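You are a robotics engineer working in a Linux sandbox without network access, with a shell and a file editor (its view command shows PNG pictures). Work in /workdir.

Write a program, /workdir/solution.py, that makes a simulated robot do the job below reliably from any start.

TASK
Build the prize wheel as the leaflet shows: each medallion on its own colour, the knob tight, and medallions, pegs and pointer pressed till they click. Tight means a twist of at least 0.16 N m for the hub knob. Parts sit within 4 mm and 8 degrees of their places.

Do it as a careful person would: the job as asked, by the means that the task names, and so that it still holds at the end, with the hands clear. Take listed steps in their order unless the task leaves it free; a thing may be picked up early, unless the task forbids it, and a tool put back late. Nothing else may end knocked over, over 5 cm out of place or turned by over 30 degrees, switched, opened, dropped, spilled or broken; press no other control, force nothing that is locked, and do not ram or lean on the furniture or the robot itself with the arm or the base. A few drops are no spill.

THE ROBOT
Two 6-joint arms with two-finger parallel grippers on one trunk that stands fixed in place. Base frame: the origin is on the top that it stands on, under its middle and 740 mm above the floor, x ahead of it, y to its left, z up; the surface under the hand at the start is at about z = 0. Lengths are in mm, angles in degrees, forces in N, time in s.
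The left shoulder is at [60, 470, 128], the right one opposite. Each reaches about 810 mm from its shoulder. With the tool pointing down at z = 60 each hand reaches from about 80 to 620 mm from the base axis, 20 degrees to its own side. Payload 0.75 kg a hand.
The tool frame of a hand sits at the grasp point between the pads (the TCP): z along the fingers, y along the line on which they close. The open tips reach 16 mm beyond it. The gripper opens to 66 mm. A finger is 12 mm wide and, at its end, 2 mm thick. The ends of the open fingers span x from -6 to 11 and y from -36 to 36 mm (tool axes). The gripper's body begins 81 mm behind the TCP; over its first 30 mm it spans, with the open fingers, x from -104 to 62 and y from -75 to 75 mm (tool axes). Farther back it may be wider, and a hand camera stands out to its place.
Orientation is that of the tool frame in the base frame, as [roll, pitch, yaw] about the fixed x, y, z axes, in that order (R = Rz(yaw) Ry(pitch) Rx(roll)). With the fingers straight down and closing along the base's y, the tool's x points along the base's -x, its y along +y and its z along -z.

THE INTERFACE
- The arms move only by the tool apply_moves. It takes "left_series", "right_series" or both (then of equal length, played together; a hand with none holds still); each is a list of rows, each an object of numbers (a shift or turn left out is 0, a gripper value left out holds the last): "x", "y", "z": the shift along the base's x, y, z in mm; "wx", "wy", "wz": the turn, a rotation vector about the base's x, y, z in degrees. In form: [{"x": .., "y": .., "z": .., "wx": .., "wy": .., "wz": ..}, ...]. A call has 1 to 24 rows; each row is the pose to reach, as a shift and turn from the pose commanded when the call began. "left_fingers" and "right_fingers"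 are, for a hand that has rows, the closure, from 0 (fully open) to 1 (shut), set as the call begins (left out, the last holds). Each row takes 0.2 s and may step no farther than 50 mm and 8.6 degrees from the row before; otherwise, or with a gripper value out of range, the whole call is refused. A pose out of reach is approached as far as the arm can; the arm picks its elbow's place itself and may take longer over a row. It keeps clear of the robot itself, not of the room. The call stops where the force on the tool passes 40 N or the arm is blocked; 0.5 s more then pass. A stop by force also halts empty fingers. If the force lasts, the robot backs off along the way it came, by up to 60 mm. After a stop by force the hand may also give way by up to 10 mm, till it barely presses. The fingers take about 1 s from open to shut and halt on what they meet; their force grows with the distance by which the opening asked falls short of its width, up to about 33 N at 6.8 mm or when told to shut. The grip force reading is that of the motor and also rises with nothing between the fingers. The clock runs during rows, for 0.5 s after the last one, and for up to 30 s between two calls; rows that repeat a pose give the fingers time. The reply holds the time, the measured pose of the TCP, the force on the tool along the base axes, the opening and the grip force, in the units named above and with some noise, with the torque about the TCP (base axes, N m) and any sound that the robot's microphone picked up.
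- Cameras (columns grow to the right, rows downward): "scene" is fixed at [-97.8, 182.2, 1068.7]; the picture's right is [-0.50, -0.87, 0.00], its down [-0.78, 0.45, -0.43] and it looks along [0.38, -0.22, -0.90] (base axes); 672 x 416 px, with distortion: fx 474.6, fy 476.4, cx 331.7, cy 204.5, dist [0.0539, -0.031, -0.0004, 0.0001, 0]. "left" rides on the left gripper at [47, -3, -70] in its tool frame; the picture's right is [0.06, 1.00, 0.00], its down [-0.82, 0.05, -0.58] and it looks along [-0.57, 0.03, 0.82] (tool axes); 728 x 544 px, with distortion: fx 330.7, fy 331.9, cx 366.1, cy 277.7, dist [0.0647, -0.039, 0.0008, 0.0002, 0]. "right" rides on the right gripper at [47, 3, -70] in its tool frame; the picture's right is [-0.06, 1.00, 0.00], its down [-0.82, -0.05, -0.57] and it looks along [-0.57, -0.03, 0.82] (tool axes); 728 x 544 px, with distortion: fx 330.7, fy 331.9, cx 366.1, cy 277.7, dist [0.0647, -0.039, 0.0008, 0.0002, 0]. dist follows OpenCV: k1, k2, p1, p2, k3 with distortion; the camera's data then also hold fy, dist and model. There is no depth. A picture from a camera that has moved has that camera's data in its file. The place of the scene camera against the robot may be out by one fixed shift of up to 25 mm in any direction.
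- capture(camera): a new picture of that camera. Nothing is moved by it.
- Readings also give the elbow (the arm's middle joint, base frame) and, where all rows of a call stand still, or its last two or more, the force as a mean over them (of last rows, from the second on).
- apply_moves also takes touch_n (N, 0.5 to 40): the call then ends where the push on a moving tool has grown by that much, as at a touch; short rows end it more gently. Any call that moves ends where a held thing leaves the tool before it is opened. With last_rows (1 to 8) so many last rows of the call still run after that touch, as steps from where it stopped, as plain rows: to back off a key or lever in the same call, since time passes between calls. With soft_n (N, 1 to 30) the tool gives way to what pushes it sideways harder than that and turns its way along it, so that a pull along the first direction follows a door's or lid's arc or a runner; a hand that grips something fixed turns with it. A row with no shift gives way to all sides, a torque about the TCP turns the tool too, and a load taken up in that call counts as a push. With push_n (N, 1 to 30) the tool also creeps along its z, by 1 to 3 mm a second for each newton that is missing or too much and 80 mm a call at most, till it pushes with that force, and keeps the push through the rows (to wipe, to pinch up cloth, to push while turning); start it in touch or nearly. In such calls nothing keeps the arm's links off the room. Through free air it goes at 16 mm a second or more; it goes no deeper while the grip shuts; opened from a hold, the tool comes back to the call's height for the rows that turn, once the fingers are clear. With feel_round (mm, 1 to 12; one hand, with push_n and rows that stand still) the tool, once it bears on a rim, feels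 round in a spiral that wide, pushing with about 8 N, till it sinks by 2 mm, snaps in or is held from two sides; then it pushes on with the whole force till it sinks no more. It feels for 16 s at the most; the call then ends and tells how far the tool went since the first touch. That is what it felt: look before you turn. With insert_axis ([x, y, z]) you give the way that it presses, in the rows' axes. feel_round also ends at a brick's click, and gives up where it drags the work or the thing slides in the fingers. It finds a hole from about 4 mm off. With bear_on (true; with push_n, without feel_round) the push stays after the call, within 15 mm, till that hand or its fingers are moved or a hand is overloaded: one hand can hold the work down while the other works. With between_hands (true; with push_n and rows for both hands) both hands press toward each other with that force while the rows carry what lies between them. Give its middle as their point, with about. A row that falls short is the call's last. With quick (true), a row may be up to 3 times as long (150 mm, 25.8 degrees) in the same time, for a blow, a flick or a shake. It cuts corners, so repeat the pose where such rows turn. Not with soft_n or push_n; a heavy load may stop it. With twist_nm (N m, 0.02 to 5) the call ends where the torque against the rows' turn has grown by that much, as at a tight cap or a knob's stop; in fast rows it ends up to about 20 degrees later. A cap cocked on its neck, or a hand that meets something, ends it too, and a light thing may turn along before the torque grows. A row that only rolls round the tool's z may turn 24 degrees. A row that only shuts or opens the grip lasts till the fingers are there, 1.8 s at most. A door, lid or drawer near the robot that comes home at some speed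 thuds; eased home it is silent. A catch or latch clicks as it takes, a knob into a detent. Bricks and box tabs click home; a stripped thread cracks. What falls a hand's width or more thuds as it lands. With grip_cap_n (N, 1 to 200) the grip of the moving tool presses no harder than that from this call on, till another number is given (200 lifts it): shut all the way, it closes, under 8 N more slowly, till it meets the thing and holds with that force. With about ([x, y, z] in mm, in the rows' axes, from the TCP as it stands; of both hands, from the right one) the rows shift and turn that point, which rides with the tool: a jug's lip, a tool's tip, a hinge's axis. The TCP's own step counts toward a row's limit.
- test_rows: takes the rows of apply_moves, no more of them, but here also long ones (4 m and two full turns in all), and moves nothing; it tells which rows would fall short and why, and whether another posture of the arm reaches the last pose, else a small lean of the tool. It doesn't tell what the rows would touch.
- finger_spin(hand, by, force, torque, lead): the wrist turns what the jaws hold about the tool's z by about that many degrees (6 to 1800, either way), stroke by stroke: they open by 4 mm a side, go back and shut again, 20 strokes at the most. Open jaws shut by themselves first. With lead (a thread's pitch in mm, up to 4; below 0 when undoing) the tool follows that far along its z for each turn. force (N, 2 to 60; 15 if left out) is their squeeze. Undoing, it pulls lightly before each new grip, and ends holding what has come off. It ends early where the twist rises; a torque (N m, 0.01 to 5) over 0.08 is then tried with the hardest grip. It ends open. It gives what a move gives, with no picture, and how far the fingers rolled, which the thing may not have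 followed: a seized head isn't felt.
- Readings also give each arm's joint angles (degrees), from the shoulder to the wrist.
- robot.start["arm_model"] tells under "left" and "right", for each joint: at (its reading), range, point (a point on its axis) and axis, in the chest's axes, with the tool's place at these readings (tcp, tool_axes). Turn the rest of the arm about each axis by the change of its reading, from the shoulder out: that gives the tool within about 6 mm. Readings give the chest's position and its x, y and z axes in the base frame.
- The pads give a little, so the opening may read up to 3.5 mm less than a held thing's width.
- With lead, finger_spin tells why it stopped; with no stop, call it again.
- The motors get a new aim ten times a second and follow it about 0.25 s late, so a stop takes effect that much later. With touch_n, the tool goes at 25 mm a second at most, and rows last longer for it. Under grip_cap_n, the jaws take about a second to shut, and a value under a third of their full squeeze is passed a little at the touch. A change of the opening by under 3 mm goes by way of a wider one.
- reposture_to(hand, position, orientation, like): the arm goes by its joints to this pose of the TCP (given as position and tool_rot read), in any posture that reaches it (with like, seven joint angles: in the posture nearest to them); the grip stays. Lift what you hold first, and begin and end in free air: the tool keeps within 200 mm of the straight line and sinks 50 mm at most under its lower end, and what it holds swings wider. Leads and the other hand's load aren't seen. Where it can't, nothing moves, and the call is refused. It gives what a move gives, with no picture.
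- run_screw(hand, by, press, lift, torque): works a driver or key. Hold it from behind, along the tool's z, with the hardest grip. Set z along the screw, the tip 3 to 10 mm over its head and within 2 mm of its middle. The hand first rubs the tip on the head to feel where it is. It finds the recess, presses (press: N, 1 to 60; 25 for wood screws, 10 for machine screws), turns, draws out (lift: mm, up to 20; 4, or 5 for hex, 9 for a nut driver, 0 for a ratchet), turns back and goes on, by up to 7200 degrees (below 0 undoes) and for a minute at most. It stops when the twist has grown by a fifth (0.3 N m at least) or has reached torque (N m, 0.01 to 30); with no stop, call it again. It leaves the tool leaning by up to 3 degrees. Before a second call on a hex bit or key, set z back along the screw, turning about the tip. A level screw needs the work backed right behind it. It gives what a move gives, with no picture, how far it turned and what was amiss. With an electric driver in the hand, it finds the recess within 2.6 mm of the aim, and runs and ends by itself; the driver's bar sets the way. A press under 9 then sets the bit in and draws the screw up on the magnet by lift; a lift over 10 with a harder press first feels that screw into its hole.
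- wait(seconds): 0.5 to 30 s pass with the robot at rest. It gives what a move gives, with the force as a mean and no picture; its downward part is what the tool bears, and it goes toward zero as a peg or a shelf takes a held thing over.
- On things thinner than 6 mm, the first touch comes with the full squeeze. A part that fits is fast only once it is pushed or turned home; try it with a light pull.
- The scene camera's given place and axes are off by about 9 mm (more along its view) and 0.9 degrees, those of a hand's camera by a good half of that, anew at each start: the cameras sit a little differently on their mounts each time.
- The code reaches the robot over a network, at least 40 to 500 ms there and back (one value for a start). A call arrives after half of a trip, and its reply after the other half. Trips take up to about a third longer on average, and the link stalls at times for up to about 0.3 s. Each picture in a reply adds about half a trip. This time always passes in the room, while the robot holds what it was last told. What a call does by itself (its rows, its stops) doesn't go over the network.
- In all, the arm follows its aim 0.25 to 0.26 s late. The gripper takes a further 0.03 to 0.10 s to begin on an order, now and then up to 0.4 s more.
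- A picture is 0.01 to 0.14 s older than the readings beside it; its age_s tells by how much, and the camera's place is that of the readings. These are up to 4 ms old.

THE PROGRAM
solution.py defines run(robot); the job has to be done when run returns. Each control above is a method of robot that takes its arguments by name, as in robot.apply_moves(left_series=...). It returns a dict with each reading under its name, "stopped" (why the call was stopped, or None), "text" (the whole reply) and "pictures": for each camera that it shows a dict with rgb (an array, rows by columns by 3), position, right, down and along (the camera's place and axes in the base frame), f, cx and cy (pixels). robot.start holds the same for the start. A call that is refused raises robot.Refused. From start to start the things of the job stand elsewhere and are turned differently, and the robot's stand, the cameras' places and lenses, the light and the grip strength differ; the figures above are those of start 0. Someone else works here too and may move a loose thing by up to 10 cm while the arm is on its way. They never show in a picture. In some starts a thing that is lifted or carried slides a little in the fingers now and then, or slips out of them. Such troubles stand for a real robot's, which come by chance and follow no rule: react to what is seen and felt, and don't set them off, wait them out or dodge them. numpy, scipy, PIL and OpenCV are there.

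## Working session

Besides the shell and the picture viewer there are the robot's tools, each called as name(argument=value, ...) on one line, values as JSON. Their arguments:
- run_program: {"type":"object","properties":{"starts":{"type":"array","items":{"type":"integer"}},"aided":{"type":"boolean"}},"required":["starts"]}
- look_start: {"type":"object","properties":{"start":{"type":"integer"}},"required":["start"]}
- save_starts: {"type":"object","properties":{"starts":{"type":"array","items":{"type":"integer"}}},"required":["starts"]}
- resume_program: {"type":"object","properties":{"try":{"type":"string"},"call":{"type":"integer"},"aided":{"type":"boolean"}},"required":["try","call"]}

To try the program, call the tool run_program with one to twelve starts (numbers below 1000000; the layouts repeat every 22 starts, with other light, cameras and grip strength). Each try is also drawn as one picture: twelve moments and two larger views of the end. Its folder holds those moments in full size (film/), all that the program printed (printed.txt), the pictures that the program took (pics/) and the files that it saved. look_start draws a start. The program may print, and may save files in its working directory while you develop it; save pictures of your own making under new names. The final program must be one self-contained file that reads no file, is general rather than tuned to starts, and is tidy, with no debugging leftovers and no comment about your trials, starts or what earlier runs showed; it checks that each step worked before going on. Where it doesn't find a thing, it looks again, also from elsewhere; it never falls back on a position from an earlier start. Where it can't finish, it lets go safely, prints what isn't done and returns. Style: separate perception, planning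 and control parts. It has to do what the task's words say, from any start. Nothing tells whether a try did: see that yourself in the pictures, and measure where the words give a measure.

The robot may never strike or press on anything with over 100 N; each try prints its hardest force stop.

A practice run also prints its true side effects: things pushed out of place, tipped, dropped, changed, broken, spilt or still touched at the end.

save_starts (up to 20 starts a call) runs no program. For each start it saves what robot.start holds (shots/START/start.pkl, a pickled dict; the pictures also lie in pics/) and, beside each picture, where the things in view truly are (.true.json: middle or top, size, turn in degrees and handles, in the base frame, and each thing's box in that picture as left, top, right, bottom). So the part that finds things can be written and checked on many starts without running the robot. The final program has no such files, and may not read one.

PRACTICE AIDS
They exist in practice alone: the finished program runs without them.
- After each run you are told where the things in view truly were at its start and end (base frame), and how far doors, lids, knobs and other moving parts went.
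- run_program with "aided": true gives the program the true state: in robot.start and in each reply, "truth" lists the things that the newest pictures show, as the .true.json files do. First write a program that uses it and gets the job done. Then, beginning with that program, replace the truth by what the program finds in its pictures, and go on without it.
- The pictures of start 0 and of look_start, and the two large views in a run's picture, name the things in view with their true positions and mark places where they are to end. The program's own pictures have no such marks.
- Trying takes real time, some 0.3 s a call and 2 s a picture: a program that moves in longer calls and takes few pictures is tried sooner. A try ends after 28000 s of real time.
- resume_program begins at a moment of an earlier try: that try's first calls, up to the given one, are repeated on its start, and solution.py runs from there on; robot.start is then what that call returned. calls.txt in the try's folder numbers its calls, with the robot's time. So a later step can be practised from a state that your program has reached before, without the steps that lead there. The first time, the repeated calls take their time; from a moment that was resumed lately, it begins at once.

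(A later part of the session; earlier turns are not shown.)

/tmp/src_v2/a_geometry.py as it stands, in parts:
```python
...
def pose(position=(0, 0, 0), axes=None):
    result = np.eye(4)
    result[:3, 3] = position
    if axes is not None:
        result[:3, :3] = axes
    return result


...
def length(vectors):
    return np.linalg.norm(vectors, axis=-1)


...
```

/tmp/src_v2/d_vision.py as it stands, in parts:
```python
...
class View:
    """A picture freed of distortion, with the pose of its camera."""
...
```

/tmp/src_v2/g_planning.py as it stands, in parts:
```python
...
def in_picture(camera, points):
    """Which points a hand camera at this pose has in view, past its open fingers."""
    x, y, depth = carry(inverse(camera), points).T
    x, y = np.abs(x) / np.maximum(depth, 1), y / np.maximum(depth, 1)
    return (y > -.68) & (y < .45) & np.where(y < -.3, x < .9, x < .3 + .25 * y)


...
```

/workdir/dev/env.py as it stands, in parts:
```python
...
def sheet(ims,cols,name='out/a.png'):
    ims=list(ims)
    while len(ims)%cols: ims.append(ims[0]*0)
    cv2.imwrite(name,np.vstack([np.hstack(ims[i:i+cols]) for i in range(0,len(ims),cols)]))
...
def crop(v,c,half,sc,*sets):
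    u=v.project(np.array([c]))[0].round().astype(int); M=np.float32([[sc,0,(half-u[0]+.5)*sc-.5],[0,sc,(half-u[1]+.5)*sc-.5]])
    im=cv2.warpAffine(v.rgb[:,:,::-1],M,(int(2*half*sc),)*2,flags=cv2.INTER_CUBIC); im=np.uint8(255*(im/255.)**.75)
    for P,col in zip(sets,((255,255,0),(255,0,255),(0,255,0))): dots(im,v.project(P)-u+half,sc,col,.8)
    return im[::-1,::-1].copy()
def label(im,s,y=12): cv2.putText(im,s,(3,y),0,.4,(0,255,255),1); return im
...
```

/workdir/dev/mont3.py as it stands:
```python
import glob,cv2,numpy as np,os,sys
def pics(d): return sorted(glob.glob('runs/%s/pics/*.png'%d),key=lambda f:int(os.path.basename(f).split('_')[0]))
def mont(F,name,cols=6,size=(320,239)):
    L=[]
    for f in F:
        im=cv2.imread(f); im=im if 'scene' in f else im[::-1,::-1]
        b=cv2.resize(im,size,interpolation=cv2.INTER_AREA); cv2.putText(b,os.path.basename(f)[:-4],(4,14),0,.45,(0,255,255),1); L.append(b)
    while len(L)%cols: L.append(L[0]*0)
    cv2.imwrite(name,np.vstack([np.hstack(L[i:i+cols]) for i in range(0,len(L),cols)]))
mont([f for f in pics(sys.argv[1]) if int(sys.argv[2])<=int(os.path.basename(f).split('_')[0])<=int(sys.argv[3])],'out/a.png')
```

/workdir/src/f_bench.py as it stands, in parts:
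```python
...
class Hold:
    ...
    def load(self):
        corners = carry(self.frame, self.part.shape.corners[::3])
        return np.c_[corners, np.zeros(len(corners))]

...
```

run_program(starts=[2222,2223,2224,2225,2226,2228,2229,2230,2231,2232,2234,2243])

```text
start 2222: the program ran to its end; ended at 2123 s after 1007 calls; force stops 0; side effects: none; picture: runs/063_start2222/film.png
truly, at the start (base frame, mm): wheel base middle [358.0, 40.0, 45.0], turned -90.0 degrees; nylon bearing middle [386.0, -299.0, 10.0], turned 112.0 degrees; prize wheel middle [373.0, 316.0, 20.0], turned -60.0 degrees; long spacer middle [495.0, 57.0, 29.0], turned -103.0 degrees; red medallion middle [165.0, -375.0, 11.0], turned -103.0 degrees; yellow medallion middle [366.0, -188.0, 15.0], turned -4.0 degrees; green medallion middle [407.0, -472.0, 11.0], turned 142.0 degrees; blue medallion middle [275.0, -468.0, 11.0], turned 102.0 degrees; white medallion middle [347.0, -471.0, 11.0], turned -126.0 degrees; hub knob middle [156.0, -165.0, 9.0], turned -68.0 degrees; black medallion middle [190.0, -267.0, 11.0], turned 89.0 degrees; brass peg middle [500.0, 141.0, 15.0], turned -75.0 degrees; brass peg middle [189.0, -424.0, 15.0], turned -10.0 degrees; brass peg middle [152.0, -117.0, 15.0], turned 141.0 degrees; brass peg middle [448.0, -316.0, 19.0], turned 136.0 degrees; brass peg middle [516.0, -355.0, 15.0], turned -59.0 degrees
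truly, at the end (base frame, mm): wheel base middle [358.0, 40.0, 45.0], turned -90.0 degrees; prize wheel middle [358.0, 59.0, 50.0], turned -90.0 degrees; long spacer middle [358.0, -62.0, 51.0], turned -119.0 degrees; red medallion middle [358.0, 4.0, 53.0], turned 62.0 degrees; yellow medallion middle [406.0, 32.0, 53.0], turned 40.0 degrees; green medallion middle [406.0, 87.0, 53.0], turned -9.0 degrees; blue medallion middle [358.0, 114.0, 53.0], turned -33.0 degrees; white medallion middle [311.0, 87.0, 53.0], turned -156.0 degrees; hub knob middle [358.0, 60.0, 76.0], turned -82.0 degrees; black medallion middle [311.0, 32.0, 53.0], turned 90.0 degrees; brass peg middle [399.0, -12.0, 58.0], turned 178.0 degrees; brass peg middle [440.0, 60.0, 59.0], turned 79.0 degrees; brass peg middle [277.0, 59.0, 59.0], turned 30.0 degrees; brass peg middle [317.0, 130.0, 58.0], turned 91.0 degrees; brass peg middle [399.0, 130.0, 58.0], turned -102.0 degrees; brass peg middle [317.0, -12.0, 58.0], turned 9.0 degrees
setback: the knob lies otherwise than it seemed to
setback: the left arm does not reach
setback: the left arm does not reach
setback: the left arm does not reach
the knob is twisted tight with 0.45 N m
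the pointer is 0.2 degrees off its place
the prize wheel is built

start 2223: the program ran to its end; ended at 1893 s after 992 calls; force stops 0; side effects: none; picture: runs/063_start2223/film.png
truly, at the start (base frame, mm): wheel base middle [308.0, 90.0, 45.0], turned -90.0 degrees; nylon bearing middle [103.0, -151.0, 6.0], turned -12.0 degrees; prize wheel middle [309.0, 386.0, 20.0], turned -88.0 degrees; long spacer middle [324.0, -435.0, 29.0], turned -50.0 degrees; red medallion middle [380.0, -335.0, 15.0], turned 51.0 degrees; yellow medallion middle [245.0, -124.0, 15.0], turned -147.0 degrees; green medallion middle [474.0, -148.0, 11.0], turned -18.0 degrees; blue medallion middle [330.0, -295.0, 15.0], turned 13.0 degrees; white medallion middle [464.0, 2.0, 11.0], turned 39.0 degrees; hub knob middle [467.0, -315.0, 9.0], turned -123.0 degrees; black medallion middle [457.0, -256.0, 11.0], turned -13.0 degrees; brass peg middle [240.0, -222.0, 19.0], turned 144.0 degrees; brass peg middle [454.0, -41.0, 15.0], turned 8.0 degrees; brass peg middle [135.0, -32.0, 15.0], turned 103.0 degrees; brass peg middle [255.0, -319.0, 10.0], turned 104.0 degrees; brass peg middle [215.0, -307.0, 10.0], turned -123.0 degrees
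truly, at the end (base frame, mm): wheel base middle [309.0, 90.0, 45.0], turned -90.0 degrees; prize wheel middle [309.0, 110.0, 50.0], turned -88.0 degrees; long spacer middle [309.0, -12.0, 51.0], turned 10.0 degrees; red medallion middle [311.0, 55.0, 53.0], turned 67.0 degrees; yellow medallion middle [358.0, 83.0, 53.0], turned -106.0 degrees; green medallion middle [356.0, 138.0, 53.0], turned 163.0 degrees; blue medallion middle [308.0, 165.0, 53.0], turned 178.0 degrees; white medallion middle [261.0, 136.0, 53.0], turned 84.0 degrees; hub knob middle [309.0, 110.0, 76.0], turned -146.0 degrees; black medallion middle [262.0, 81.0, 53.0], turned -12.0 degrees; brass peg middle [352.0, 40.0, 58.0], turned 129.0 degrees; brass peg middle [228.0, 108.0, 58.0], turned -5.0 degrees; brass peg middle [270.0, 38.0, 58.0], turned 44.0 degrees; brass peg middle [348.0, 182.0, 58.0], turned -140.0 degrees; brass peg middle [390.0, 112.0, 59.0], turned -61.0 degrees; brass peg middle [266.0, 179.0, 58.0], turned -52.0 degrees
setback: stopped in row 9 (left hand): the held thing left the tool; the commanded pose is now the measured one
the knob is twisted tight with 0.32 N m
setback: the peg lies otherwise than it seemed to
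setback: no hand can take the peg to its seat
setback: no hand can take the peg to its seat
setback: no hand can take the peg to its seat
setback: the peg lies otherwise than it seemed to
setback: the pointer is not in the hand
setback: stopped in row 1 (right hand): the held thing left the tool; the commanded pose is now the measured one
the pointer is 0.2 degrees off its place
the prize wheel is built

start 2224: the program ran to its end; ended at 1328 s after 710 calls; force stops 0; side effects: none; picture: runs/063_start2224/film.png
truly, at the start (base frame, mm): wheel base middle [266.0, -21.0, 45.0], turned -90.0 degrees; nylon bearing middle [344.0, -530.0, 6.0], turned -73.0 degrees; prize wheel middle [261.0, 300.0, 20.0], turned -95.0 degrees; long spacer middle [116.0, -252.0, 29.0], turned -9.0 degrees; red medallion middle [233.0, -313.0, 15.0], turned 5.0 degrees; yellow medallion middle [67.0, -190.0, 11.0], turned -25.0 degrees; green medallion middle [417.0, -236.0, 11.0], turned 171.0 degrees; blue medallion middle [414.0, -50.0, 11.0], turned -163.0 degrees; white medallion middle [306.0, -305.0, 15.0], turned -5.0 degrees; hub knob middle [412.0, -183.0, 9.0], turned -72.0 degrees; black medallion middle [343.0, -223.0, 15.0], turned 38.0 degrees; brass peg middle [125.0, -125.0, 15.0], turned 129.0 degrees; brass peg middle [408.0, -302.0, 15.0], turned 82.0 degrees; brass peg middle [309.0, -346.0, 19.0], turned -171.0 degrees; brass peg middle [232.0, -376.0, 19.0], turned 102.0 degrees; brass peg middle [204.0, -233.0, 19.0], turned -141.0 degrees
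truly, at the end (base frame, mm): wheel base middle [267.0, -21.0, 45.0], turned -90.0 degrees; prize wheel middle [267.0, -1.0, 50.0], turned -91.0 degrees; long spacer middle [266.0, -124.0, 51.0], turned -25.0 degrees; red medallion middle [266.0, -56.0, 53.0], turned 49.0 degrees; yellow medallion middle [314.0, -29.0, 53.0], turned -11.0 degrees; green medallion middle [315.0, 26.0, 53.0], turned -160.0 degrees; blue medallion middle [268.0, 54.0, 53.0], turned -122.0 degrees; white medallion middle [220.0, 27.0, 53.0], turned 70.0 degrees; hub knob middle [267.0, -1.0, 76.0], turned 2.0 degrees; black medallion middle [219.0, -28.0, 53.0], turned 65.0 degrees; brass peg middle [225.0, -72.0, 59.0], turned 159.0 degrees; brass peg middle [307.0, -72.0, 59.0], turned 141.0 degrees; brass peg middle [309.0, 69.0, 58.0], turned -115.0 degrees; brass peg middle [227.0, 70.0, 58.0], turned 178.0 degrees; brass peg middle [349.0, -2.0, 58.0], turned -113.0 degrees; brass peg middle [185.0, 0.0, 58.0], turned 89.0 degrees
the knob is twisted tight with 0.36 N m
the pointer is 0.2 degrees off its place
the prize wheel is built

start 2225: the program ran to its end; ended at 1580 s after 773 calls; force stops 0; side effects: none; picture: runs/063_start2225/film.png
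truly, at the start (base frame, mm): wheel base middle [308.0, 90.0, 45.0], turned -90.0 degrees; nylon bearing middle [104.0, -197.0, 6.0], turned -117.0 degrees; prize wheel middle [356.0, 351.0, 20.0], turned -75.0 degrees; long spacer middle [120.0, -289.0, 29.0], turned 77.0 degrees; red medallion middle [183.0, -385.0, 11.0], turned -129.0 degrees; yellow medallion middle [466.0, -330.0, 11.0], turned 96.0 degrees; green medallion middle [454.0, -392.0, 11.0], turned -32.0 degrees; blue medallion middle [246.0, -252.0, 15.0], turned -169.0 degrees; white medallion middle [456.0, -14.0, 11.0], turned 53.0 degrees; hub knob middle [404.0, -278.0, 13.0], turned -123.0 degrees; black medallion middle [455.0, -181.0, 11.0], turned -79.0 degrees; brass peg middle [322.0, -231.0, 19.0], turned -89.0 degrees; brass peg middle [419.0, -196.0, 19.0], turned 101.0 degrees; brass peg middle [466.0, -65.0, 15.0], turned 64.0 degrees; brass peg middle [458.0, -234.0, 15.0], turned -94.0 degrees; brass peg middle [371.0, -381.0, 15.0], turned -147.0 degrees
truly, at the end (base frame, mm): wheel base middle [308.0, 90.0, 45.0], turned -90.0 degrees; prize wheel middle [308.0, 110.0, 50.0], turned -89.0 degrees; long spacer middle [308.0, -12.0, 51.0], turned 62.0 degrees; red medallion middle [309.0, 55.0, 53.0], turned 143.0 degrees; yellow medallion middle [356.0, 83.0, 53.0], turned 168.0 degrees; green medallion middle [355.0, 138.0, 53.0], turned -135.0 degrees; blue medallion middle [307.0, 165.0, 53.0], turned 58.0 degrees; white medallion middle [260.0, 136.0, 53.0], turned 54.0 degrees; hub knob middle [308.0, 110.0, 76.0], turned -146.0 degrees; black medallion middle [261.0, 81.0, 53.0], turned -19.0 degrees; brass peg middle [390.0, 112.0, 58.0], turned -58.0 degrees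; brass peg middle [226.0, 108.0, 58.0], turned 164.0 degrees; brass peg middle [269.0, 38.0, 58.0], turned 108.0 degrees; brass peg middle [266.0, 179.0, 58.0], turned 176.0 degrees; brass peg middle [348.0, 182.0, 58.0], turned 126.0 degrees; brass peg middle [351.0, 40.0, 58.0], turned 137.0 degrees
the knob is twisted tight with 0.33 N m
the pointer is 0.0 degrees off its place
the prize wheel is built

start 2226: the program ran to its end; ended at 1490 s after 787 calls; force stops 0; side effects: none; picture: runs/063_start2226/film.png
truly, at the start (base frame, mm): wheel base middle [358.0, 40.0, 45.0], turned -90.0 degrees; nylon bearing middle [363.0, -352.0, 10.0], turned -90.0 degrees; prize wheel middle [375.0, 344.0, 20.0], turned -98.0 degrees; long spacer middle [499.0, -54.0, 29.0], turned 54.0 degrees; red medallion middle [524.0, -303.0, 11.0], turned 142.0 degrees; yellow medallion middle [132.0, -207.0, 11.0], turned -17.0 degrees; green medallion middle [192.0, -277.0, 11.0], turned -15.0 degrees; blue medallion middle [394.0, -143.0, 15.0], turned 75.0 degrees; white medallion middle [417.0, -272.0, 15.0], turned -133.0 degrees; hub knob middle [425.0, -508.0, 9.0], turned -30.0 degrees; black medallion middle [505.0, -185.0, 11.0], turned 34.0 degrees; brass peg middle [326.0, -126.0, 19.0], turned -79.0 degrees; brass peg middle [166.0, -160.0, 15.0], turned -86.0 degrees; brass peg middle [523.0, -253.0, 15.0], turned -77.0 degrees; brass peg middle [335.0, -164.0, 19.0], turned 126.0 degrees; brass peg middle [307.0, -356.0, 19.0], turned 59.0 degrees
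truly, at the end (base frame, mm): wheel base middle [358.0, 40.0, 45.0], turned -90.0 degrees; prize wheel middle [359.0, 60.0, 50.0], turned -89.0 degrees; long spacer middle [358.0, -62.0, 51.0], turned 69.0 degrees; red medallion middle [360.0, 5.0, 53.0], turned -128.0 degrees; yellow medallion middle [407.0, 33.0, 53.0], turned 13.0 degrees; green medallion middle [406.0, 88.0, 53.0], turned 136.0 degrees; blue medallion middle [357.0, 115.0, 53.0], turned 91.0 degrees; white medallion middle [310.0, 86.0, 53.0], turned 168.0 degrees; hub knob middle [358.0, 60.0, 76.0], turned -36.0 degrees; black medallion middle [311.0, 31.0, 53.0], turned 94.0 degrees; brass peg middle [277.0, 58.0, 58.0], turned -154.0 degrees; brass peg middle [319.0, -12.0, 58.0], turned -176.0 degrees; brass peg middle [398.0, 131.0, 58.0], turned -121.0 degrees; brass peg middle [317.0, 129.0, 58.0], turned 52.0 degrees; brass peg middle [440.0, 61.0, 58.0], turned -150.0 degrees; brass peg middle [401.0, -10.0, 58.0], turned -29.0 degrees
the knob is twisted tight with 0.34 N m
the pointer is 0.4 degrees off its place
the prize wheel is built

start 2228: the program ran to its end; ended at 2031 s after 908 calls; force stops 0; side effects: none; picture: runs/063_start2228/film.png
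truly, at the start (base frame, mm): wheel base middle [368.0, 43.0, 45.0], turned -87.0 degrees; nylon bearing middle [363.0, -352.0, 10.0], turned -90.0 degrees; prize wheel middle [353.0, 342.0, 20.0], turned -99.0 degrees; long spacer middle [397.0, -228.0, 33.0], turned -127.0 degrees; red medallion middle [432.0, -463.0, 11.0], turned -12.0 degrees; yellow medallion middle [430.0, -179.0, 15.0], turned 14.0 degrees; green medallion middle [497.0, -196.0, 11.0], turned 29.0 degrees; blue medallion middle [516.0, -374.0, 11.0], turned 68.0 degrees; white medallion middle [142.0, -230.0, 11.0], turned -21.0 degrees; hub knob middle [237.0, -467.0, 9.0], turned -124.0 degrees; black medallion middle [140.0, -140.0, 11.0], turned -151.0 degrees; brass peg middle [280.0, -303.0, 19.0], turned -9.0 degrees; brass peg middle [273.0, -354.0, 19.0], turned -84.0 degrees; brass peg middle [272.0, -266.0, 10.0], turned -89.0 degrees; brass peg middle [431.0, -282.0, 19.0], turned 73.0 degrees; brass peg middle [521.0, -259.0, 15.0], turned 156.0 degrees
truly, at the end (base frame, mm): wheel base middle [368.0, 43.0, 45.0], turned -87.0 degrees; prize wheel middle [367.0, 63.0, 50.0], turned -88.0 degrees; long spacer middle [374.0, -58.0, 51.0], turned -109.0 degrees; red medallion middle [369.0, 8.0, 53.0], turned 80.0 degrees; yellow medallion middle [415.0, 37.0, 53.0], turned 61.0 degrees; green medallion middle [413.0, 92.0, 53.0], turned -134.0 degrees; blue medallion middle [365.0, 118.0, 53.0], turned 27.0 degrees; white medallion middle [318.0, 89.0, 53.0], turned -124.0 degrees; hub knob middle [367.0, 63.0, 76.0], turned -100.0 degrees; black medallion middle [320.0, 34.0, 53.0], turned 60.0 degrees; brass peg middle [285.0, 60.0, 58.0], turned 39.0 degrees; brass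 peg middle [449.0, 66.0, 58.0], turned -36.0 degrees; brass peg middle [405.0, 135.0, 58.0], turned -154.0 degrees; brass peg middle [329.0, -10.0, 58.0], turned 135.0 degrees; brass peg middle [410.0, -6.0, 58.0], turned -144.0 degrees; brass peg middle [323.0, 132.0, 58.0], turned 21.0 degrees
the knob is twisted tight with 0.31 N m
the pointer is 0.4 degrees off its place
the prize wheel is built

start 2229: the program ran to its end; ended at 1761 s after 841 calls; force stops 0; side effects: none; picture: runs/063_start2229/film.png
truly, at the start (base frame, mm): wheel base middle [358.0, 40.0, 45.0], turned -90.0 degrees; nylon bearing middle [529.0, -441.0, 6.0], turned 155.0 degrees; prize wheel middle [408.0, 336.0, 20.0], turned -73.0 degrees; long spacer middle [463.0, -344.0, 33.0], turned 28.0 degrees; red medallion middle [198.0, -354.0, 11.0], turned 22.0 degrees; yellow medallion middle [202.0, -177.0, 11.0], turned -141.0 degrees; green medallion middle [211.0, -430.0, 11.0], turned 5.0 degrees; blue medallion middle [213.0, -291.0, 11.0], turned -86.0 degrees; white medallion middle [529.0, -342.0, 11.0], turned 79.0 degrees; hub knob middle [411.0, -438.0, 9.0], turned -152.0 degrees; black medallion middle [344.0, -251.0, 15.0], turned 64.0 degrees; brass peg middle [175.0, -275.0, 15.0], turned 107.0 degrees; brass peg middle [506.0, -208.0, 15.0], turned 89.0 degrees; brass peg middle [204.0, -56.0, 15.0], turned 162.0 degrees; brass peg middle [318.0, -201.0, 19.0], turned 32.0 degrees; brass peg middle [355.0, -415.0, 15.0], turned 141.0 degrees
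truly, at the end (base frame, mm): wheel base middle [357.0, 42.0, 45.0], turned -90.0 degrees; prize wheel middle [357.0, 61.0, 50.0], turned -88.0 degrees; long spacer middle [357.0, -60.0, 51.0], turned 74.0 degrees; red medallion middle [359.0, 6.0, 53.0], turned 85.0 degrees; yellow medallion middle [405.0, 35.0, 53.0], turned -123.0 degrees; green medallion middle [404.0, 90.0, 53.0], turned 36.0 degrees; blue medallion middle [355.0, 116.0, 53.0], turned 155.0 degrees; white medallion middle [309.0, 87.0, 53.0], turned -25.0 degrees; hub knob middle [357.0, 62.0, 76.0], turned 140.0 degrees; black medallion middle [310.0, 32.0, 53.0], turned 96.0 degrees; brass peg middle [275.0, 59.0, 58.0], turned -42.0 degrees; brass peg middle [396.0, 133.0, 58.0], turned -15.0 degrees; brass peg middle [400.0, -8.0, 59.0], turned 44.0 degrees; brass peg middle [314.0, 131.0, 58.0], turned -101.0 degrees; brass peg middle [439.0, 63.0, 58.0], turned -22.0 degrees; brass peg middle [319.0, -11.0, 58.0], turned 103.0 degrees
the knob is twisted tight with 0.38 N m
the pointer is 0.1 degrees off its place
the prize wheel is built

start 2230: the program ran to its end; ended at 1805 s after 869 calls; force stops 0; side effects: none; picture: runs/063_start2230/film.png
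truly, at the start (base frame, mm): wheel base middle [358.0, 90.0, 45.0], turned -90.0 degrees; nylon bearing middle [131.0, -274.0, 6.0], turned -103.0 degrees; prize wheel middle [365.0, 389.0, 20.0], turned -72.0 degrees; long spacer middle [438.0, -167.0, 33.0], turned -62.0 degrees; red medallion middle [267.0, -407.0, 11.0], turned 162.0 degrees; yellow medallion middle [506.0, 100.0, 11.0], turned -173.0 degrees; green medallion middle [388.0, -88.0, 15.0], turned -81.0 degrees; blue medallion middle [506.0, -31.0, 11.0], turned 1.0 degrees; white medallion middle [353.0, -275.0, 15.0], turned 88.0 degrees; hub knob middle [526.0, -202.0, 9.0], turned -43.0 degrees; black medallion middle [186.0, -199.0, 11.0], turned 162.0 degrees; brass peg middle [314.0, -135.0, 19.0], turned 58.0 degrees; brass peg middle [289.0, -305.0, 19.0], turned -13.0 degrees; brass peg middle [341.0, -171.0, 19.0], turned -20.0 degrees; brass peg middle [462.0, -299.0, 19.0], turned -161.0 degrees; brass peg middle [515.0, -123.0, 15.0], turned -37.0 degrees
truly, at the end (base frame, mm): wheel base middle [358.0, 90.0, 45.0], turned -90.0 degrees; prize wheel middle [358.0, 110.0, 50.0], turned -90.0 degrees; long spacer middle [357.0, -12.0, 51.0], turned -47.0 degrees; red medallion middle [358.0, 55.0, 53.0], turned -124.0 degrees; yellow medallion middle [406.0, 83.0, 53.0], turned -172.0 degrees; green medallion middle [405.0, 138.0, 53.0], turned 85.0 degrees; blue medallion middle [358.0, 165.0, 53.0], turned 167.0 degrees; white medallion middle [310.0, 138.0, 53.0], turned 25.0 degrees; hub knob middle [358.0, 110.0, 76.0], turned -21.0 degrees; black medallion middle [310.0, 83.0, 53.0], turned 85.0 degrees; brass peg middle [399.0, 40.0, 58.0], turned 86.0 degrees; brass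 peg middle [317.0, 181.0, 58.0], turned -39.0 degrees; brass peg middle [277.0, 110.0, 59.0], turned -65.0 degrees; brass peg middle [398.0, 181.0, 59.0], turned 49.0 degrees; brass peg middle [317.0, 39.0, 58.0], turned 24.0 degrees; brass peg middle [439.0, 111.0, 58.0], turned 130.0 degrees
the knob is twisted tight with 0.34 N m
setback: the left hand does not get to its place
the pointer is 0.1 degrees off its place
the prize wheel is built

start 2231: the program ran to its end; ended at 2128 s after 1084 calls; force stops 0; side effects: none; picture: runs/063_start2231/film.png
truly, at the start (base frame, mm): wheel base middle [358.0, 40.0, 45.0], turned -90.0 degrees; nylon bearing middle [525.0, -264.0, 6.0], turned -80.0 degrees; prize wheel middle [402.0, 326.0, 20.0], turned -65.0 degrees; long spacer middle [423.0, -185.0, 33.0], turned -31.0 degrees; red medallion middle [135.0, -229.0, 11.0], turned 104.0 degrees; yellow medallion middle [211.0, -148.0, 11.0], turned -112.0 degrees; green medallion middle [507.0, -172.0, 11.0], turned -48.0 degrees; blue medallion middle [342.0, -159.0, 15.0], turned -120.0 degrees; white medallion middle [507.0, -108.0, 11.0], turned -99.0 degrees; hub knob middle [206.0, -465.0, 9.0], turned -16.0 degrees; black medallion middle [380.0, -359.0, 15.0], turned 130.0 degrees; brass peg middle [321.0, -100.0, 7.0], turned 174.0 degrees; brass peg middle [516.0, -37.0, 15.0], turned -102.0 degrees; brass peg middle [524.0, -406.0, 15.0], turned 13.0 degrees; brass peg middle [513.0, -348.0, 15.0], turned -113.0 degrees; brass peg middle [373.0, -233.0, 19.0], turned 106.0 degrees
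truly, at the end (base frame, mm): wheel base middle [358.0, 40.0, 45.0], turned -90.0 degrees; prize wheel middle [358.0, 60.0, 50.0], turned -105.0 degrees; long spacer middle [423.0, -185.0, 33.0], turned -31.0 degrees; red medallion middle [135.0, -229.0, 11.0], turned 104.0 degrees; yellow medallion middle [211.0, -148.0, 11.0], turned -112.0 degrees; green medallion middle [507.0, -172.0, 11.0], turned -48.0 degrees; blue medallion middle [342.0, -159.0, 15.0], turned -120.0 degrees; white medallion middle [507.0, -108.0, 11.0], turned -99.0 degrees; hub knob middle [121.0, -442.0, 9.0], turned -14.0 degrees; black medallion middle [380.0, -359.0, 15.0], turned 130.0 degrees; brass peg middle [321.0, -100.0, 7.0], turned 174.0 degrees; brass peg middle [516.0, -37.0, 15.0], turned -102.0 degrees; brass peg middle [524.0, -406.0, 15.0], turned 13.0 degrees; brass peg middle [513.0, -348.0, 15.0], turned -113.0 degrees; brass peg middle [373.0, -233.0, 19.0], turned 106.0 degrees; brass peg middle [165.0, -275.0, 15.0], turned -13.0 degrees
setback: the knob is not where it was seen
setback: no knob is to be seen
setback: no knob is to be seen
setback: no knob is to be seen
gave up: too many setbacks
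not done: a knob is not fitted
not done: a red medallion is not fitted
not done: a yellow medallion is not fitted
not done: a green medallion is not fitted
not done: a blue medallion is not fitted
not done: a white medallion is not fitted
not done: a black medallion is not fitted
not done: a peg is not fitted
not done: a peg is not fitted
not done: a peg is not fitted
not done: a peg is not fitted
not done: a peg is not fitted
not done: a peg is not fitted
not done: a spacer is not fitted
not done: a pointer is not fitted
not done: the knob is not tight
not done: the wheel and the pointer are not lined up

start 2232: the program ran to its end; ended at 1656 s after 869 calls; force stops 0; side effects: none; picture: runs/063_start2232/film.png
truly, at the start (base frame, mm): wheel base middle [358.0, 40.0, 45.0], turned -90.0 degrees; nylon bearing middle [533.0, -263.0, 6.0], turned 130.0 degrees; prize wheel middle [376.0, 340.0, 20.0], turned -59.0 degrees; long spacer middle [341.0, -301.0, 33.0], turned -177.0 degrees; red medallion middle [191.0, -375.0, 11.0], turned 89.0 degrees; yellow medallion middle [198.0, -217.0, 11.0], turned 89.0 degrees; green medallion middle [358.0, -473.0, 11.0], turned 57.0 degrees; blue medallion middle [385.0, -231.0, 15.0], turned 75.0 degrees; white medallion middle [207.0, -83.0, 11.0], turned -76.0 degrees; hub knob middle [327.0, -386.0, 13.0], turned 164.0 degrees; black medallion middle [502.0, -120.0, 11.0], turned -93.0 degrees; brass peg middle [222.0, -291.0, 6.0], turned 90.0 degrees; brass peg middle [504.0, -15.0, 15.0], turned -125.0 degrees; brass peg middle [303.0, -284.0, 19.0], turned 100.0 degrees; brass peg middle [504.0, -405.0, 15.0], turned 84.0 degrees; brass peg middle [226.0, -452.0, 15.0], turned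 49.0 degrees
truly, at the end (base frame, mm): wheel base middle [358.0, 40.0, 45.0], turned -90.0 degrees; prize wheel middle [358.0, 60.0, 50.0], turned -91.0 degrees; long spacer middle [358.0, -62.0, 51.0], turned -146.0 degrees; red medallion middle [357.0, 5.0, 53.0], turned 13.0 degrees; yellow medallion middle [405.0, 32.0, 53.0], turned 133.0 degrees; green medallion middle [406.0, 87.0, 53.0], turned -95.0 degrees; blue medallion middle [359.0, 115.0, 53.0], turned -46.0 degrees; white medallion middle [311.0, 88.0, 53.0], turned -61.0 degrees; hub knob middle [358.0, 60.0, 76.0], turned 80.0 degrees; black medallion middle [310.0, 33.0, 53.0], turned -22.0 degrees; brass peg middle [276.0, 61.0, 58.0], turned 21.0 degrees; brass peg middle [440.0, 58.0, 58.0], turned 40.0 degrees; brass peg middle [398.0, -12.0, 58.0], turned -84.0 degrees; brass peg middle [319.0, 132.0, 58.0], turned -99.0 degrees; brass peg middle [316.0, -11.0, 59.0], turned 118.0 degrees; brass peg middle [400.0, 130.0, 58.0], turned 132.0 degrees
the knob is twisted tight with 0.29 N m
setback: the black medallion is not where it was seen
the pointer is 0.1 degrees off its place
the prize wheel is built

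start 2234: the program ran to its end; ended at 1632 s after 818 calls; force stops 0; side effects: none; picture: runs/063_start2234/film.png
truly, at the start (base frame, mm): wheel base middle [358.0, 40.0, 45.0], turned -90.0 degrees; nylon bearing middle [273.0, -453.0, 6.0], turned 45.0 degrees; prize wheel middle [370.0, 302.0, 20.0], turned -69.0 degrees; long spacer middle [466.0, -193.0, 33.0], turned 176.0 degrees; red medallion middle [500.0, -48.0, 11.0], turned -116.0 degrees; yellow medallion middle [134.0, -310.0, 11.0], turned -140.0 degrees; green medallion middle [217.0, -157.0, 11.0], turned -42.0 degrees; blue medallion middle [503.0, -139.0, 11.0], turned 118.0 degrees; white medallion middle [505.0, 42.0, 11.0], turned 167.0 degrees; hub knob middle [453.0, -456.0, 9.0], turned 52.0 degrees; black medallion middle [421.0, -294.0, 15.0], turned -172.0 degrees; brass peg middle [326.0, -138.0, 19.0], turned 71.0 degrees; brass peg middle [425.0, -178.0, 19.0], turned 45.0 degrees; brass peg middle [524.0, -237.0, 15.0], turned -166.0 degrees; brass peg middle [159.0, -98.0, 15.0], turned 65.0 degrees; brass peg middle [431.0, -235.0, 19.0], turned 90.0 degrees
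truly, at the end (base frame, mm): wheel base middle [357.0, 42.0, 45.0], turned -90.0 degrees; prize wheel middle [357.0, 62.0, 50.0], turned -88.0 degrees; long spacer middle [357.0, -60.0, 51.0], turned -154.0 degrees; red medallion middle [359.0, 7.0, 53.0], turned -84.0 degrees; yellow medallion middle [406.0, 36.0, 53.0], turned -168.0 degrees; green medallion middle [404.0, 91.0, 53.0], turned 154.0 degrees; blue medallion middle [355.0, 117.0, 53.0], turned 0.0 degrees; white medallion middle [309.0, 87.0, 53.0], turned 169.0 degrees; hub knob middle [357.0, 62.0, 76.0], turned 57.0 degrees; black medallion middle [311.0, 32.0, 53.0], turned -170.0 degrees; brass peg middle [439.0, 65.0, 58.0], turned 178.0 degrees; brass peg middle [319.0, -11.0, 58.0], turned 171.0 degrees; brass peg middle [314.0, 130.0, 59.0], turned 106.0 degrees; brass peg middle [401.0, -8.0, 58.0], turned 141.0 degrees; brass peg middle [396.0, 134.0, 58.0], turned -148.0 degrees; brass peg middle [276.0, 58.0, 58.0], turned -166.0 degrees
the knob is twisted tight with 0.35 N m
the pointer is 0.3 degrees off its place
the prize wheel is built

start 2243: the program ran to its end; ended at 1528 s after 818 calls; force stops 0; side effects: none; picture: runs/063_start2243/film.png
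truly, at the start (base frame, mm): wheel base middle [213.0, 81.0, 45.0], turned -89.0 degrees; nylon bearing middle [-25.0, -268.0, 6.0], turned -136.0 degrees; prize wheel middle [240.0, 354.0, 20.0], turned -74.0 degrees; long spacer middle [365.0, -35.0, 29.0], turned 92.0 degrees; red medallion middle [221.0, -230.0, 15.0], turned -99.0 degrees; yellow medallion middle [200.0, -278.0, 15.0], turned 141.0 degrees; green medallion middle [175.0, -204.0, 15.0], turned -112.0 degrees; blue medallion middle [59.0, -237.0, 11.0], turned 6.0 degrees; white medallion middle [359.0, -93.0, 11.0], turned -11.0 degrees; hub knob middle [371.0, -212.0, 9.0], turned -77.0 degrees; black medallion middle [182.0, -405.0, 11.0], turned 94.0 degrees; brass peg middle [183.0, -152.0, 19.0], turned 106.0 degrees; brass peg middle [357.0, -283.0, 15.0], turned 137.0 degrees; brass peg middle [107.0, -79.0, 19.0], turned 3.0 degrees; brass peg middle [172.0, -127.0, 19.0], turned -2.0 degrees; brass peg middle [36.0, -352.0, 15.0], turned 39.0 degrees
truly, at the end (base frame, mm): wheel base middle [214.0, 81.0, 45.0], turned -89.0 degrees; prize wheel middle [214.0, 101.0, 50.0], turned -89.0 degrees; long spacer middle [215.0, -21.0, 51.0], turned 108.0 degrees; red medallion middle [215.0, 46.0, 53.0], turned -53.0 degrees; yellow medallion middle [262.0, 75.0, 53.0], turned -172.0 degrees; green medallion middle [261.0, 130.0, 53.0], turned -37.0 degrees; blue medallion middle [213.0, 156.0, 53.0], turned -172.0 degrees; white medallion middle [166.0, 128.0, 53.0], turned 20.0 degrees; hub knob middle [213.0, 101.0, 76.0], turned -6.0 degrees; black medallion middle [167.0, 73.0, 53.0], turned 150.0 degrees; brass peg middle [296.0, 103.0, 58.0], turned -13.0 degrees; brass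 peg middle [256.0, 31.0, 58.0], turned -132.0 degrees; brass peg middle [172.0, 171.0, 59.0], turned 167.0 degrees; brass peg middle [253.0, 173.0, 59.0], turned 180.0 degrees; brass peg middle [174.0, 30.0, 58.0], turned -19.0 degrees; brass peg middle [132.0, 99.0, 58.0], turned -93.0 degrees
the knob is twisted tight with 0.35 N m
setback: the black medallion is not where it was seen
the pointer is 0.4 degrees off its place
the prize wheel is built
```

View /workdir/runs/063_start2231/film.png

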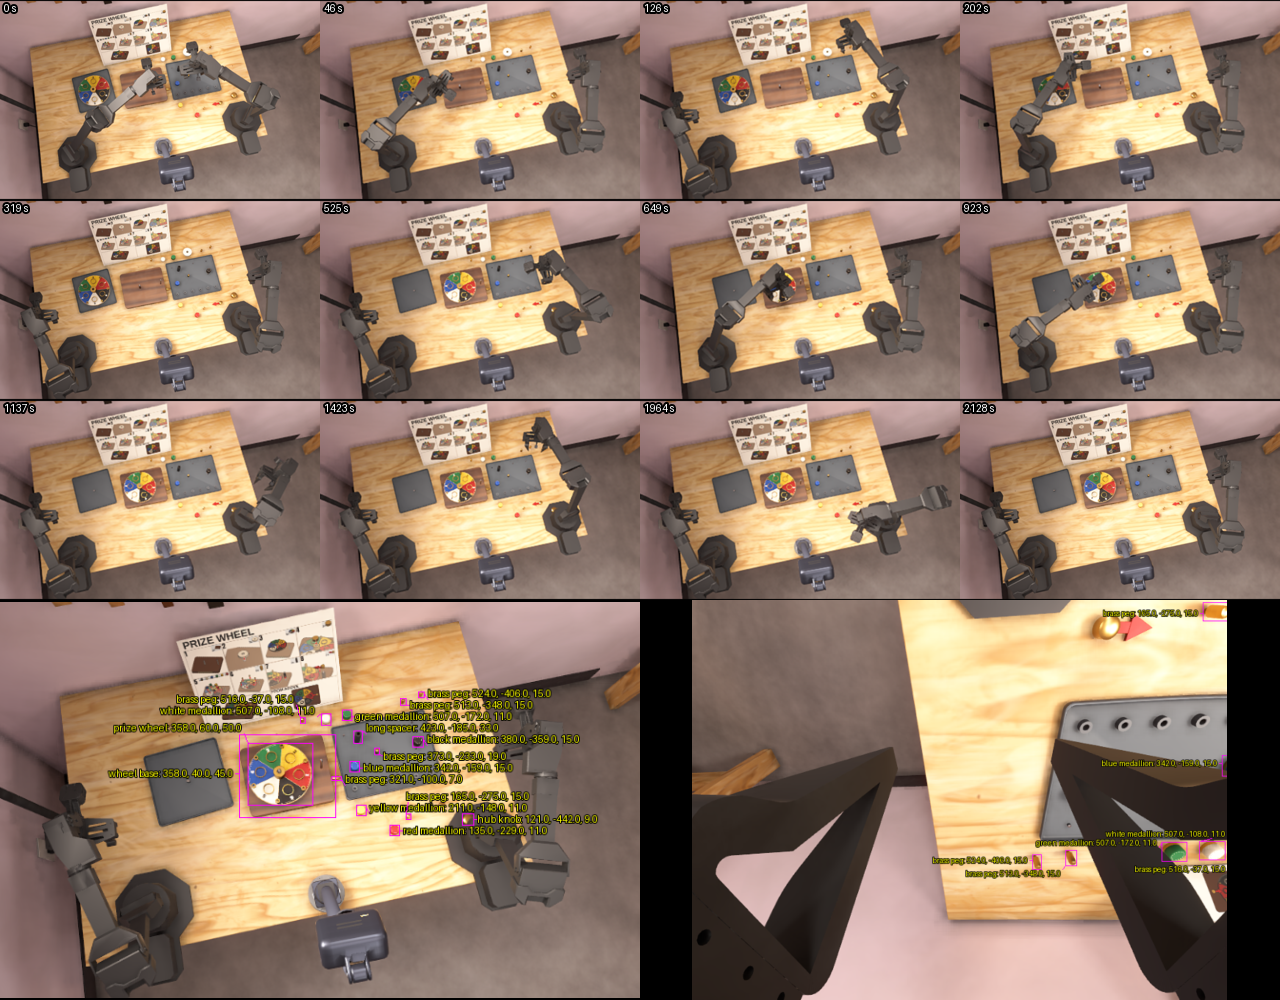

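```bash
cd /workdir; for s in 2231 2222 2223 2230; do echo $s $(ls runs/063_start$s/pics/*scene.png | xargs -n1 basename | cut -d_ -f1 | sort -n); done
```

```text
2231 000 004 162 192 227 267 272 273
2222 000 003 163 179 218 254 282 289 322 395 439 440 455 482 510 629 630 657 681 718 742 781 809 833 859 890 917 955 997 1027 1064
2223 000 004 165 166 186 187 202 240 276 302 408 409 434 471 498 534 557 582 612 638 666 677 678 692 701 731 767 797 823 849 875 901 940 969 985 986 1000 1039
2230 000 003 164 165 202 235 258 369 370 421 444 484 525 562 586 624 666 697 744 776 804 843 884 922
```

```bash
cd /workdir; cat > dev/t7.py <<'E'
exec(open('dev/env.py').read())
P='runs/063_start2231/pics/'; K=np.array([121.,-442,12]); ims=[]
def view(f):
    J=json.load(open(f[:-3]+'json')); J['rgb']=cv2.imread(f)[:,:,::-1].copy(); return View(J)
for n in (267,272): ims.append(label(crop(view(P+'%d_scene.png'%n),[160,-450,10],50,4),str(n)))
F=sorted(glob.glob(P+'*_right.png'),key=lambda f:int(os.path.basename(f).split('_')[0])); c=[]
for f in F:
    n=int(os.path.basename(f).split('_')[0]); J=json.load(open(f[:-3]+'json'))
    if n<267: continue
    cam=pose(J['position'],np.array([J['right'],J['down'],J['along']]).T)
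    if n<272: ims.append(label(cv2.resize(cv2.imread(f)[::-1,::-1],(400,400)),str(n)))
    elif in_picture(cam,K[None])[0]: c.append((length(cam[:3,3]-K),n,f))
print(len(c))
for d,n,f in sorted(c)[:5]: ims.append(label(crop(view(f),K,100,2),'%d d%.0f'%(n,d)))
sheet(ims,4)
E
python3 dev/t7.py
```

```text
17
```

View /workdir/out/a.png

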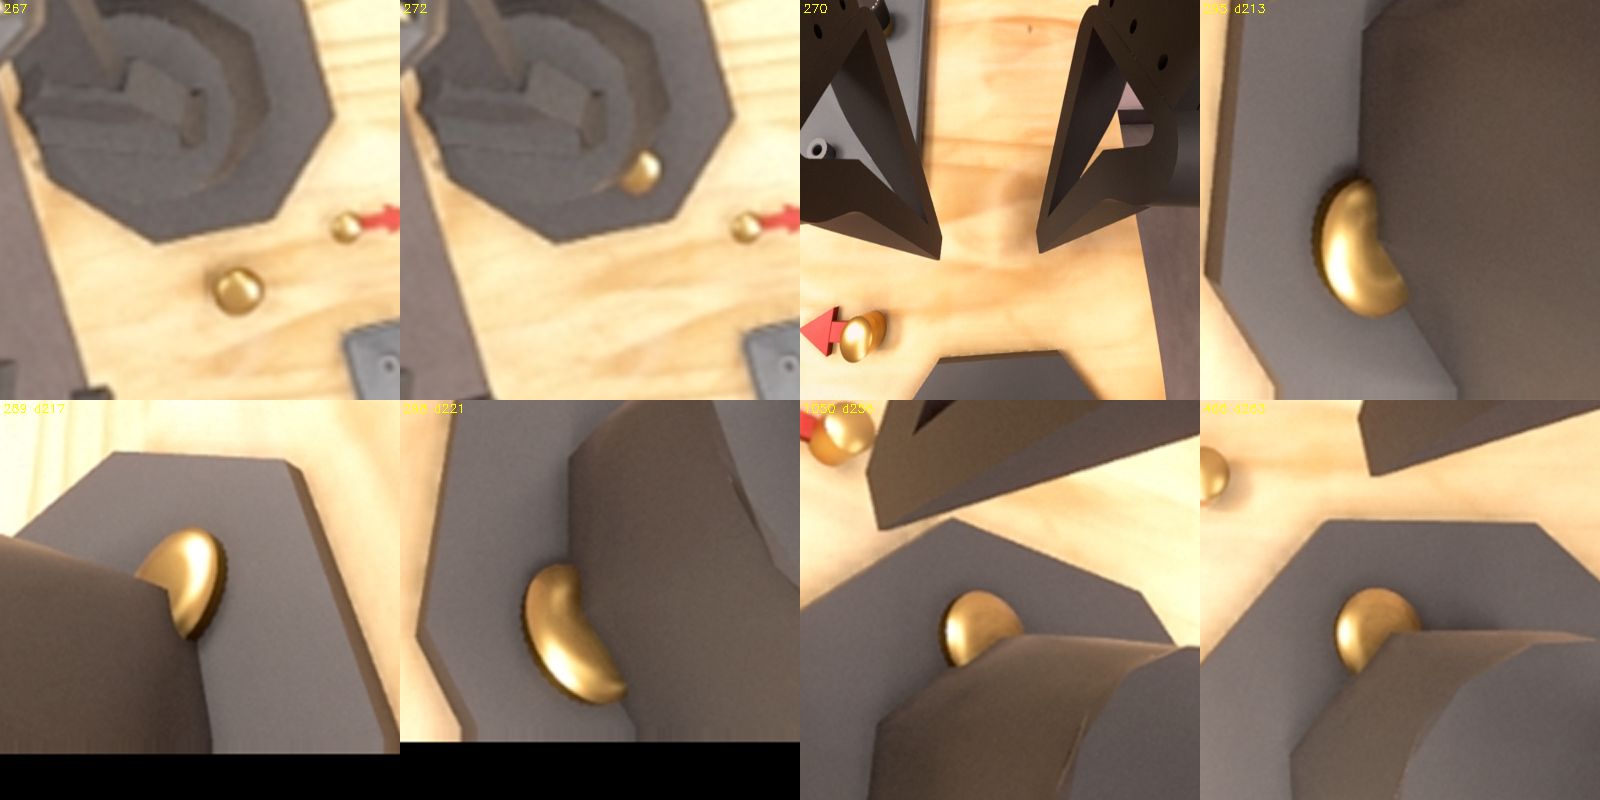

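```bash
cd /workdir; python3 dev/mont3.py 063_start2222 254 520; cp out/a.png out/b.png;  python3 dev/mont3.py 063_start2223 666 740; python3 -c "
import cv2
for n in 'ab': print(cv2.imread('out/%s.png'%n).shape)"
```

```text
(717, 1920, 3)
(1912, 1920, 3)
```

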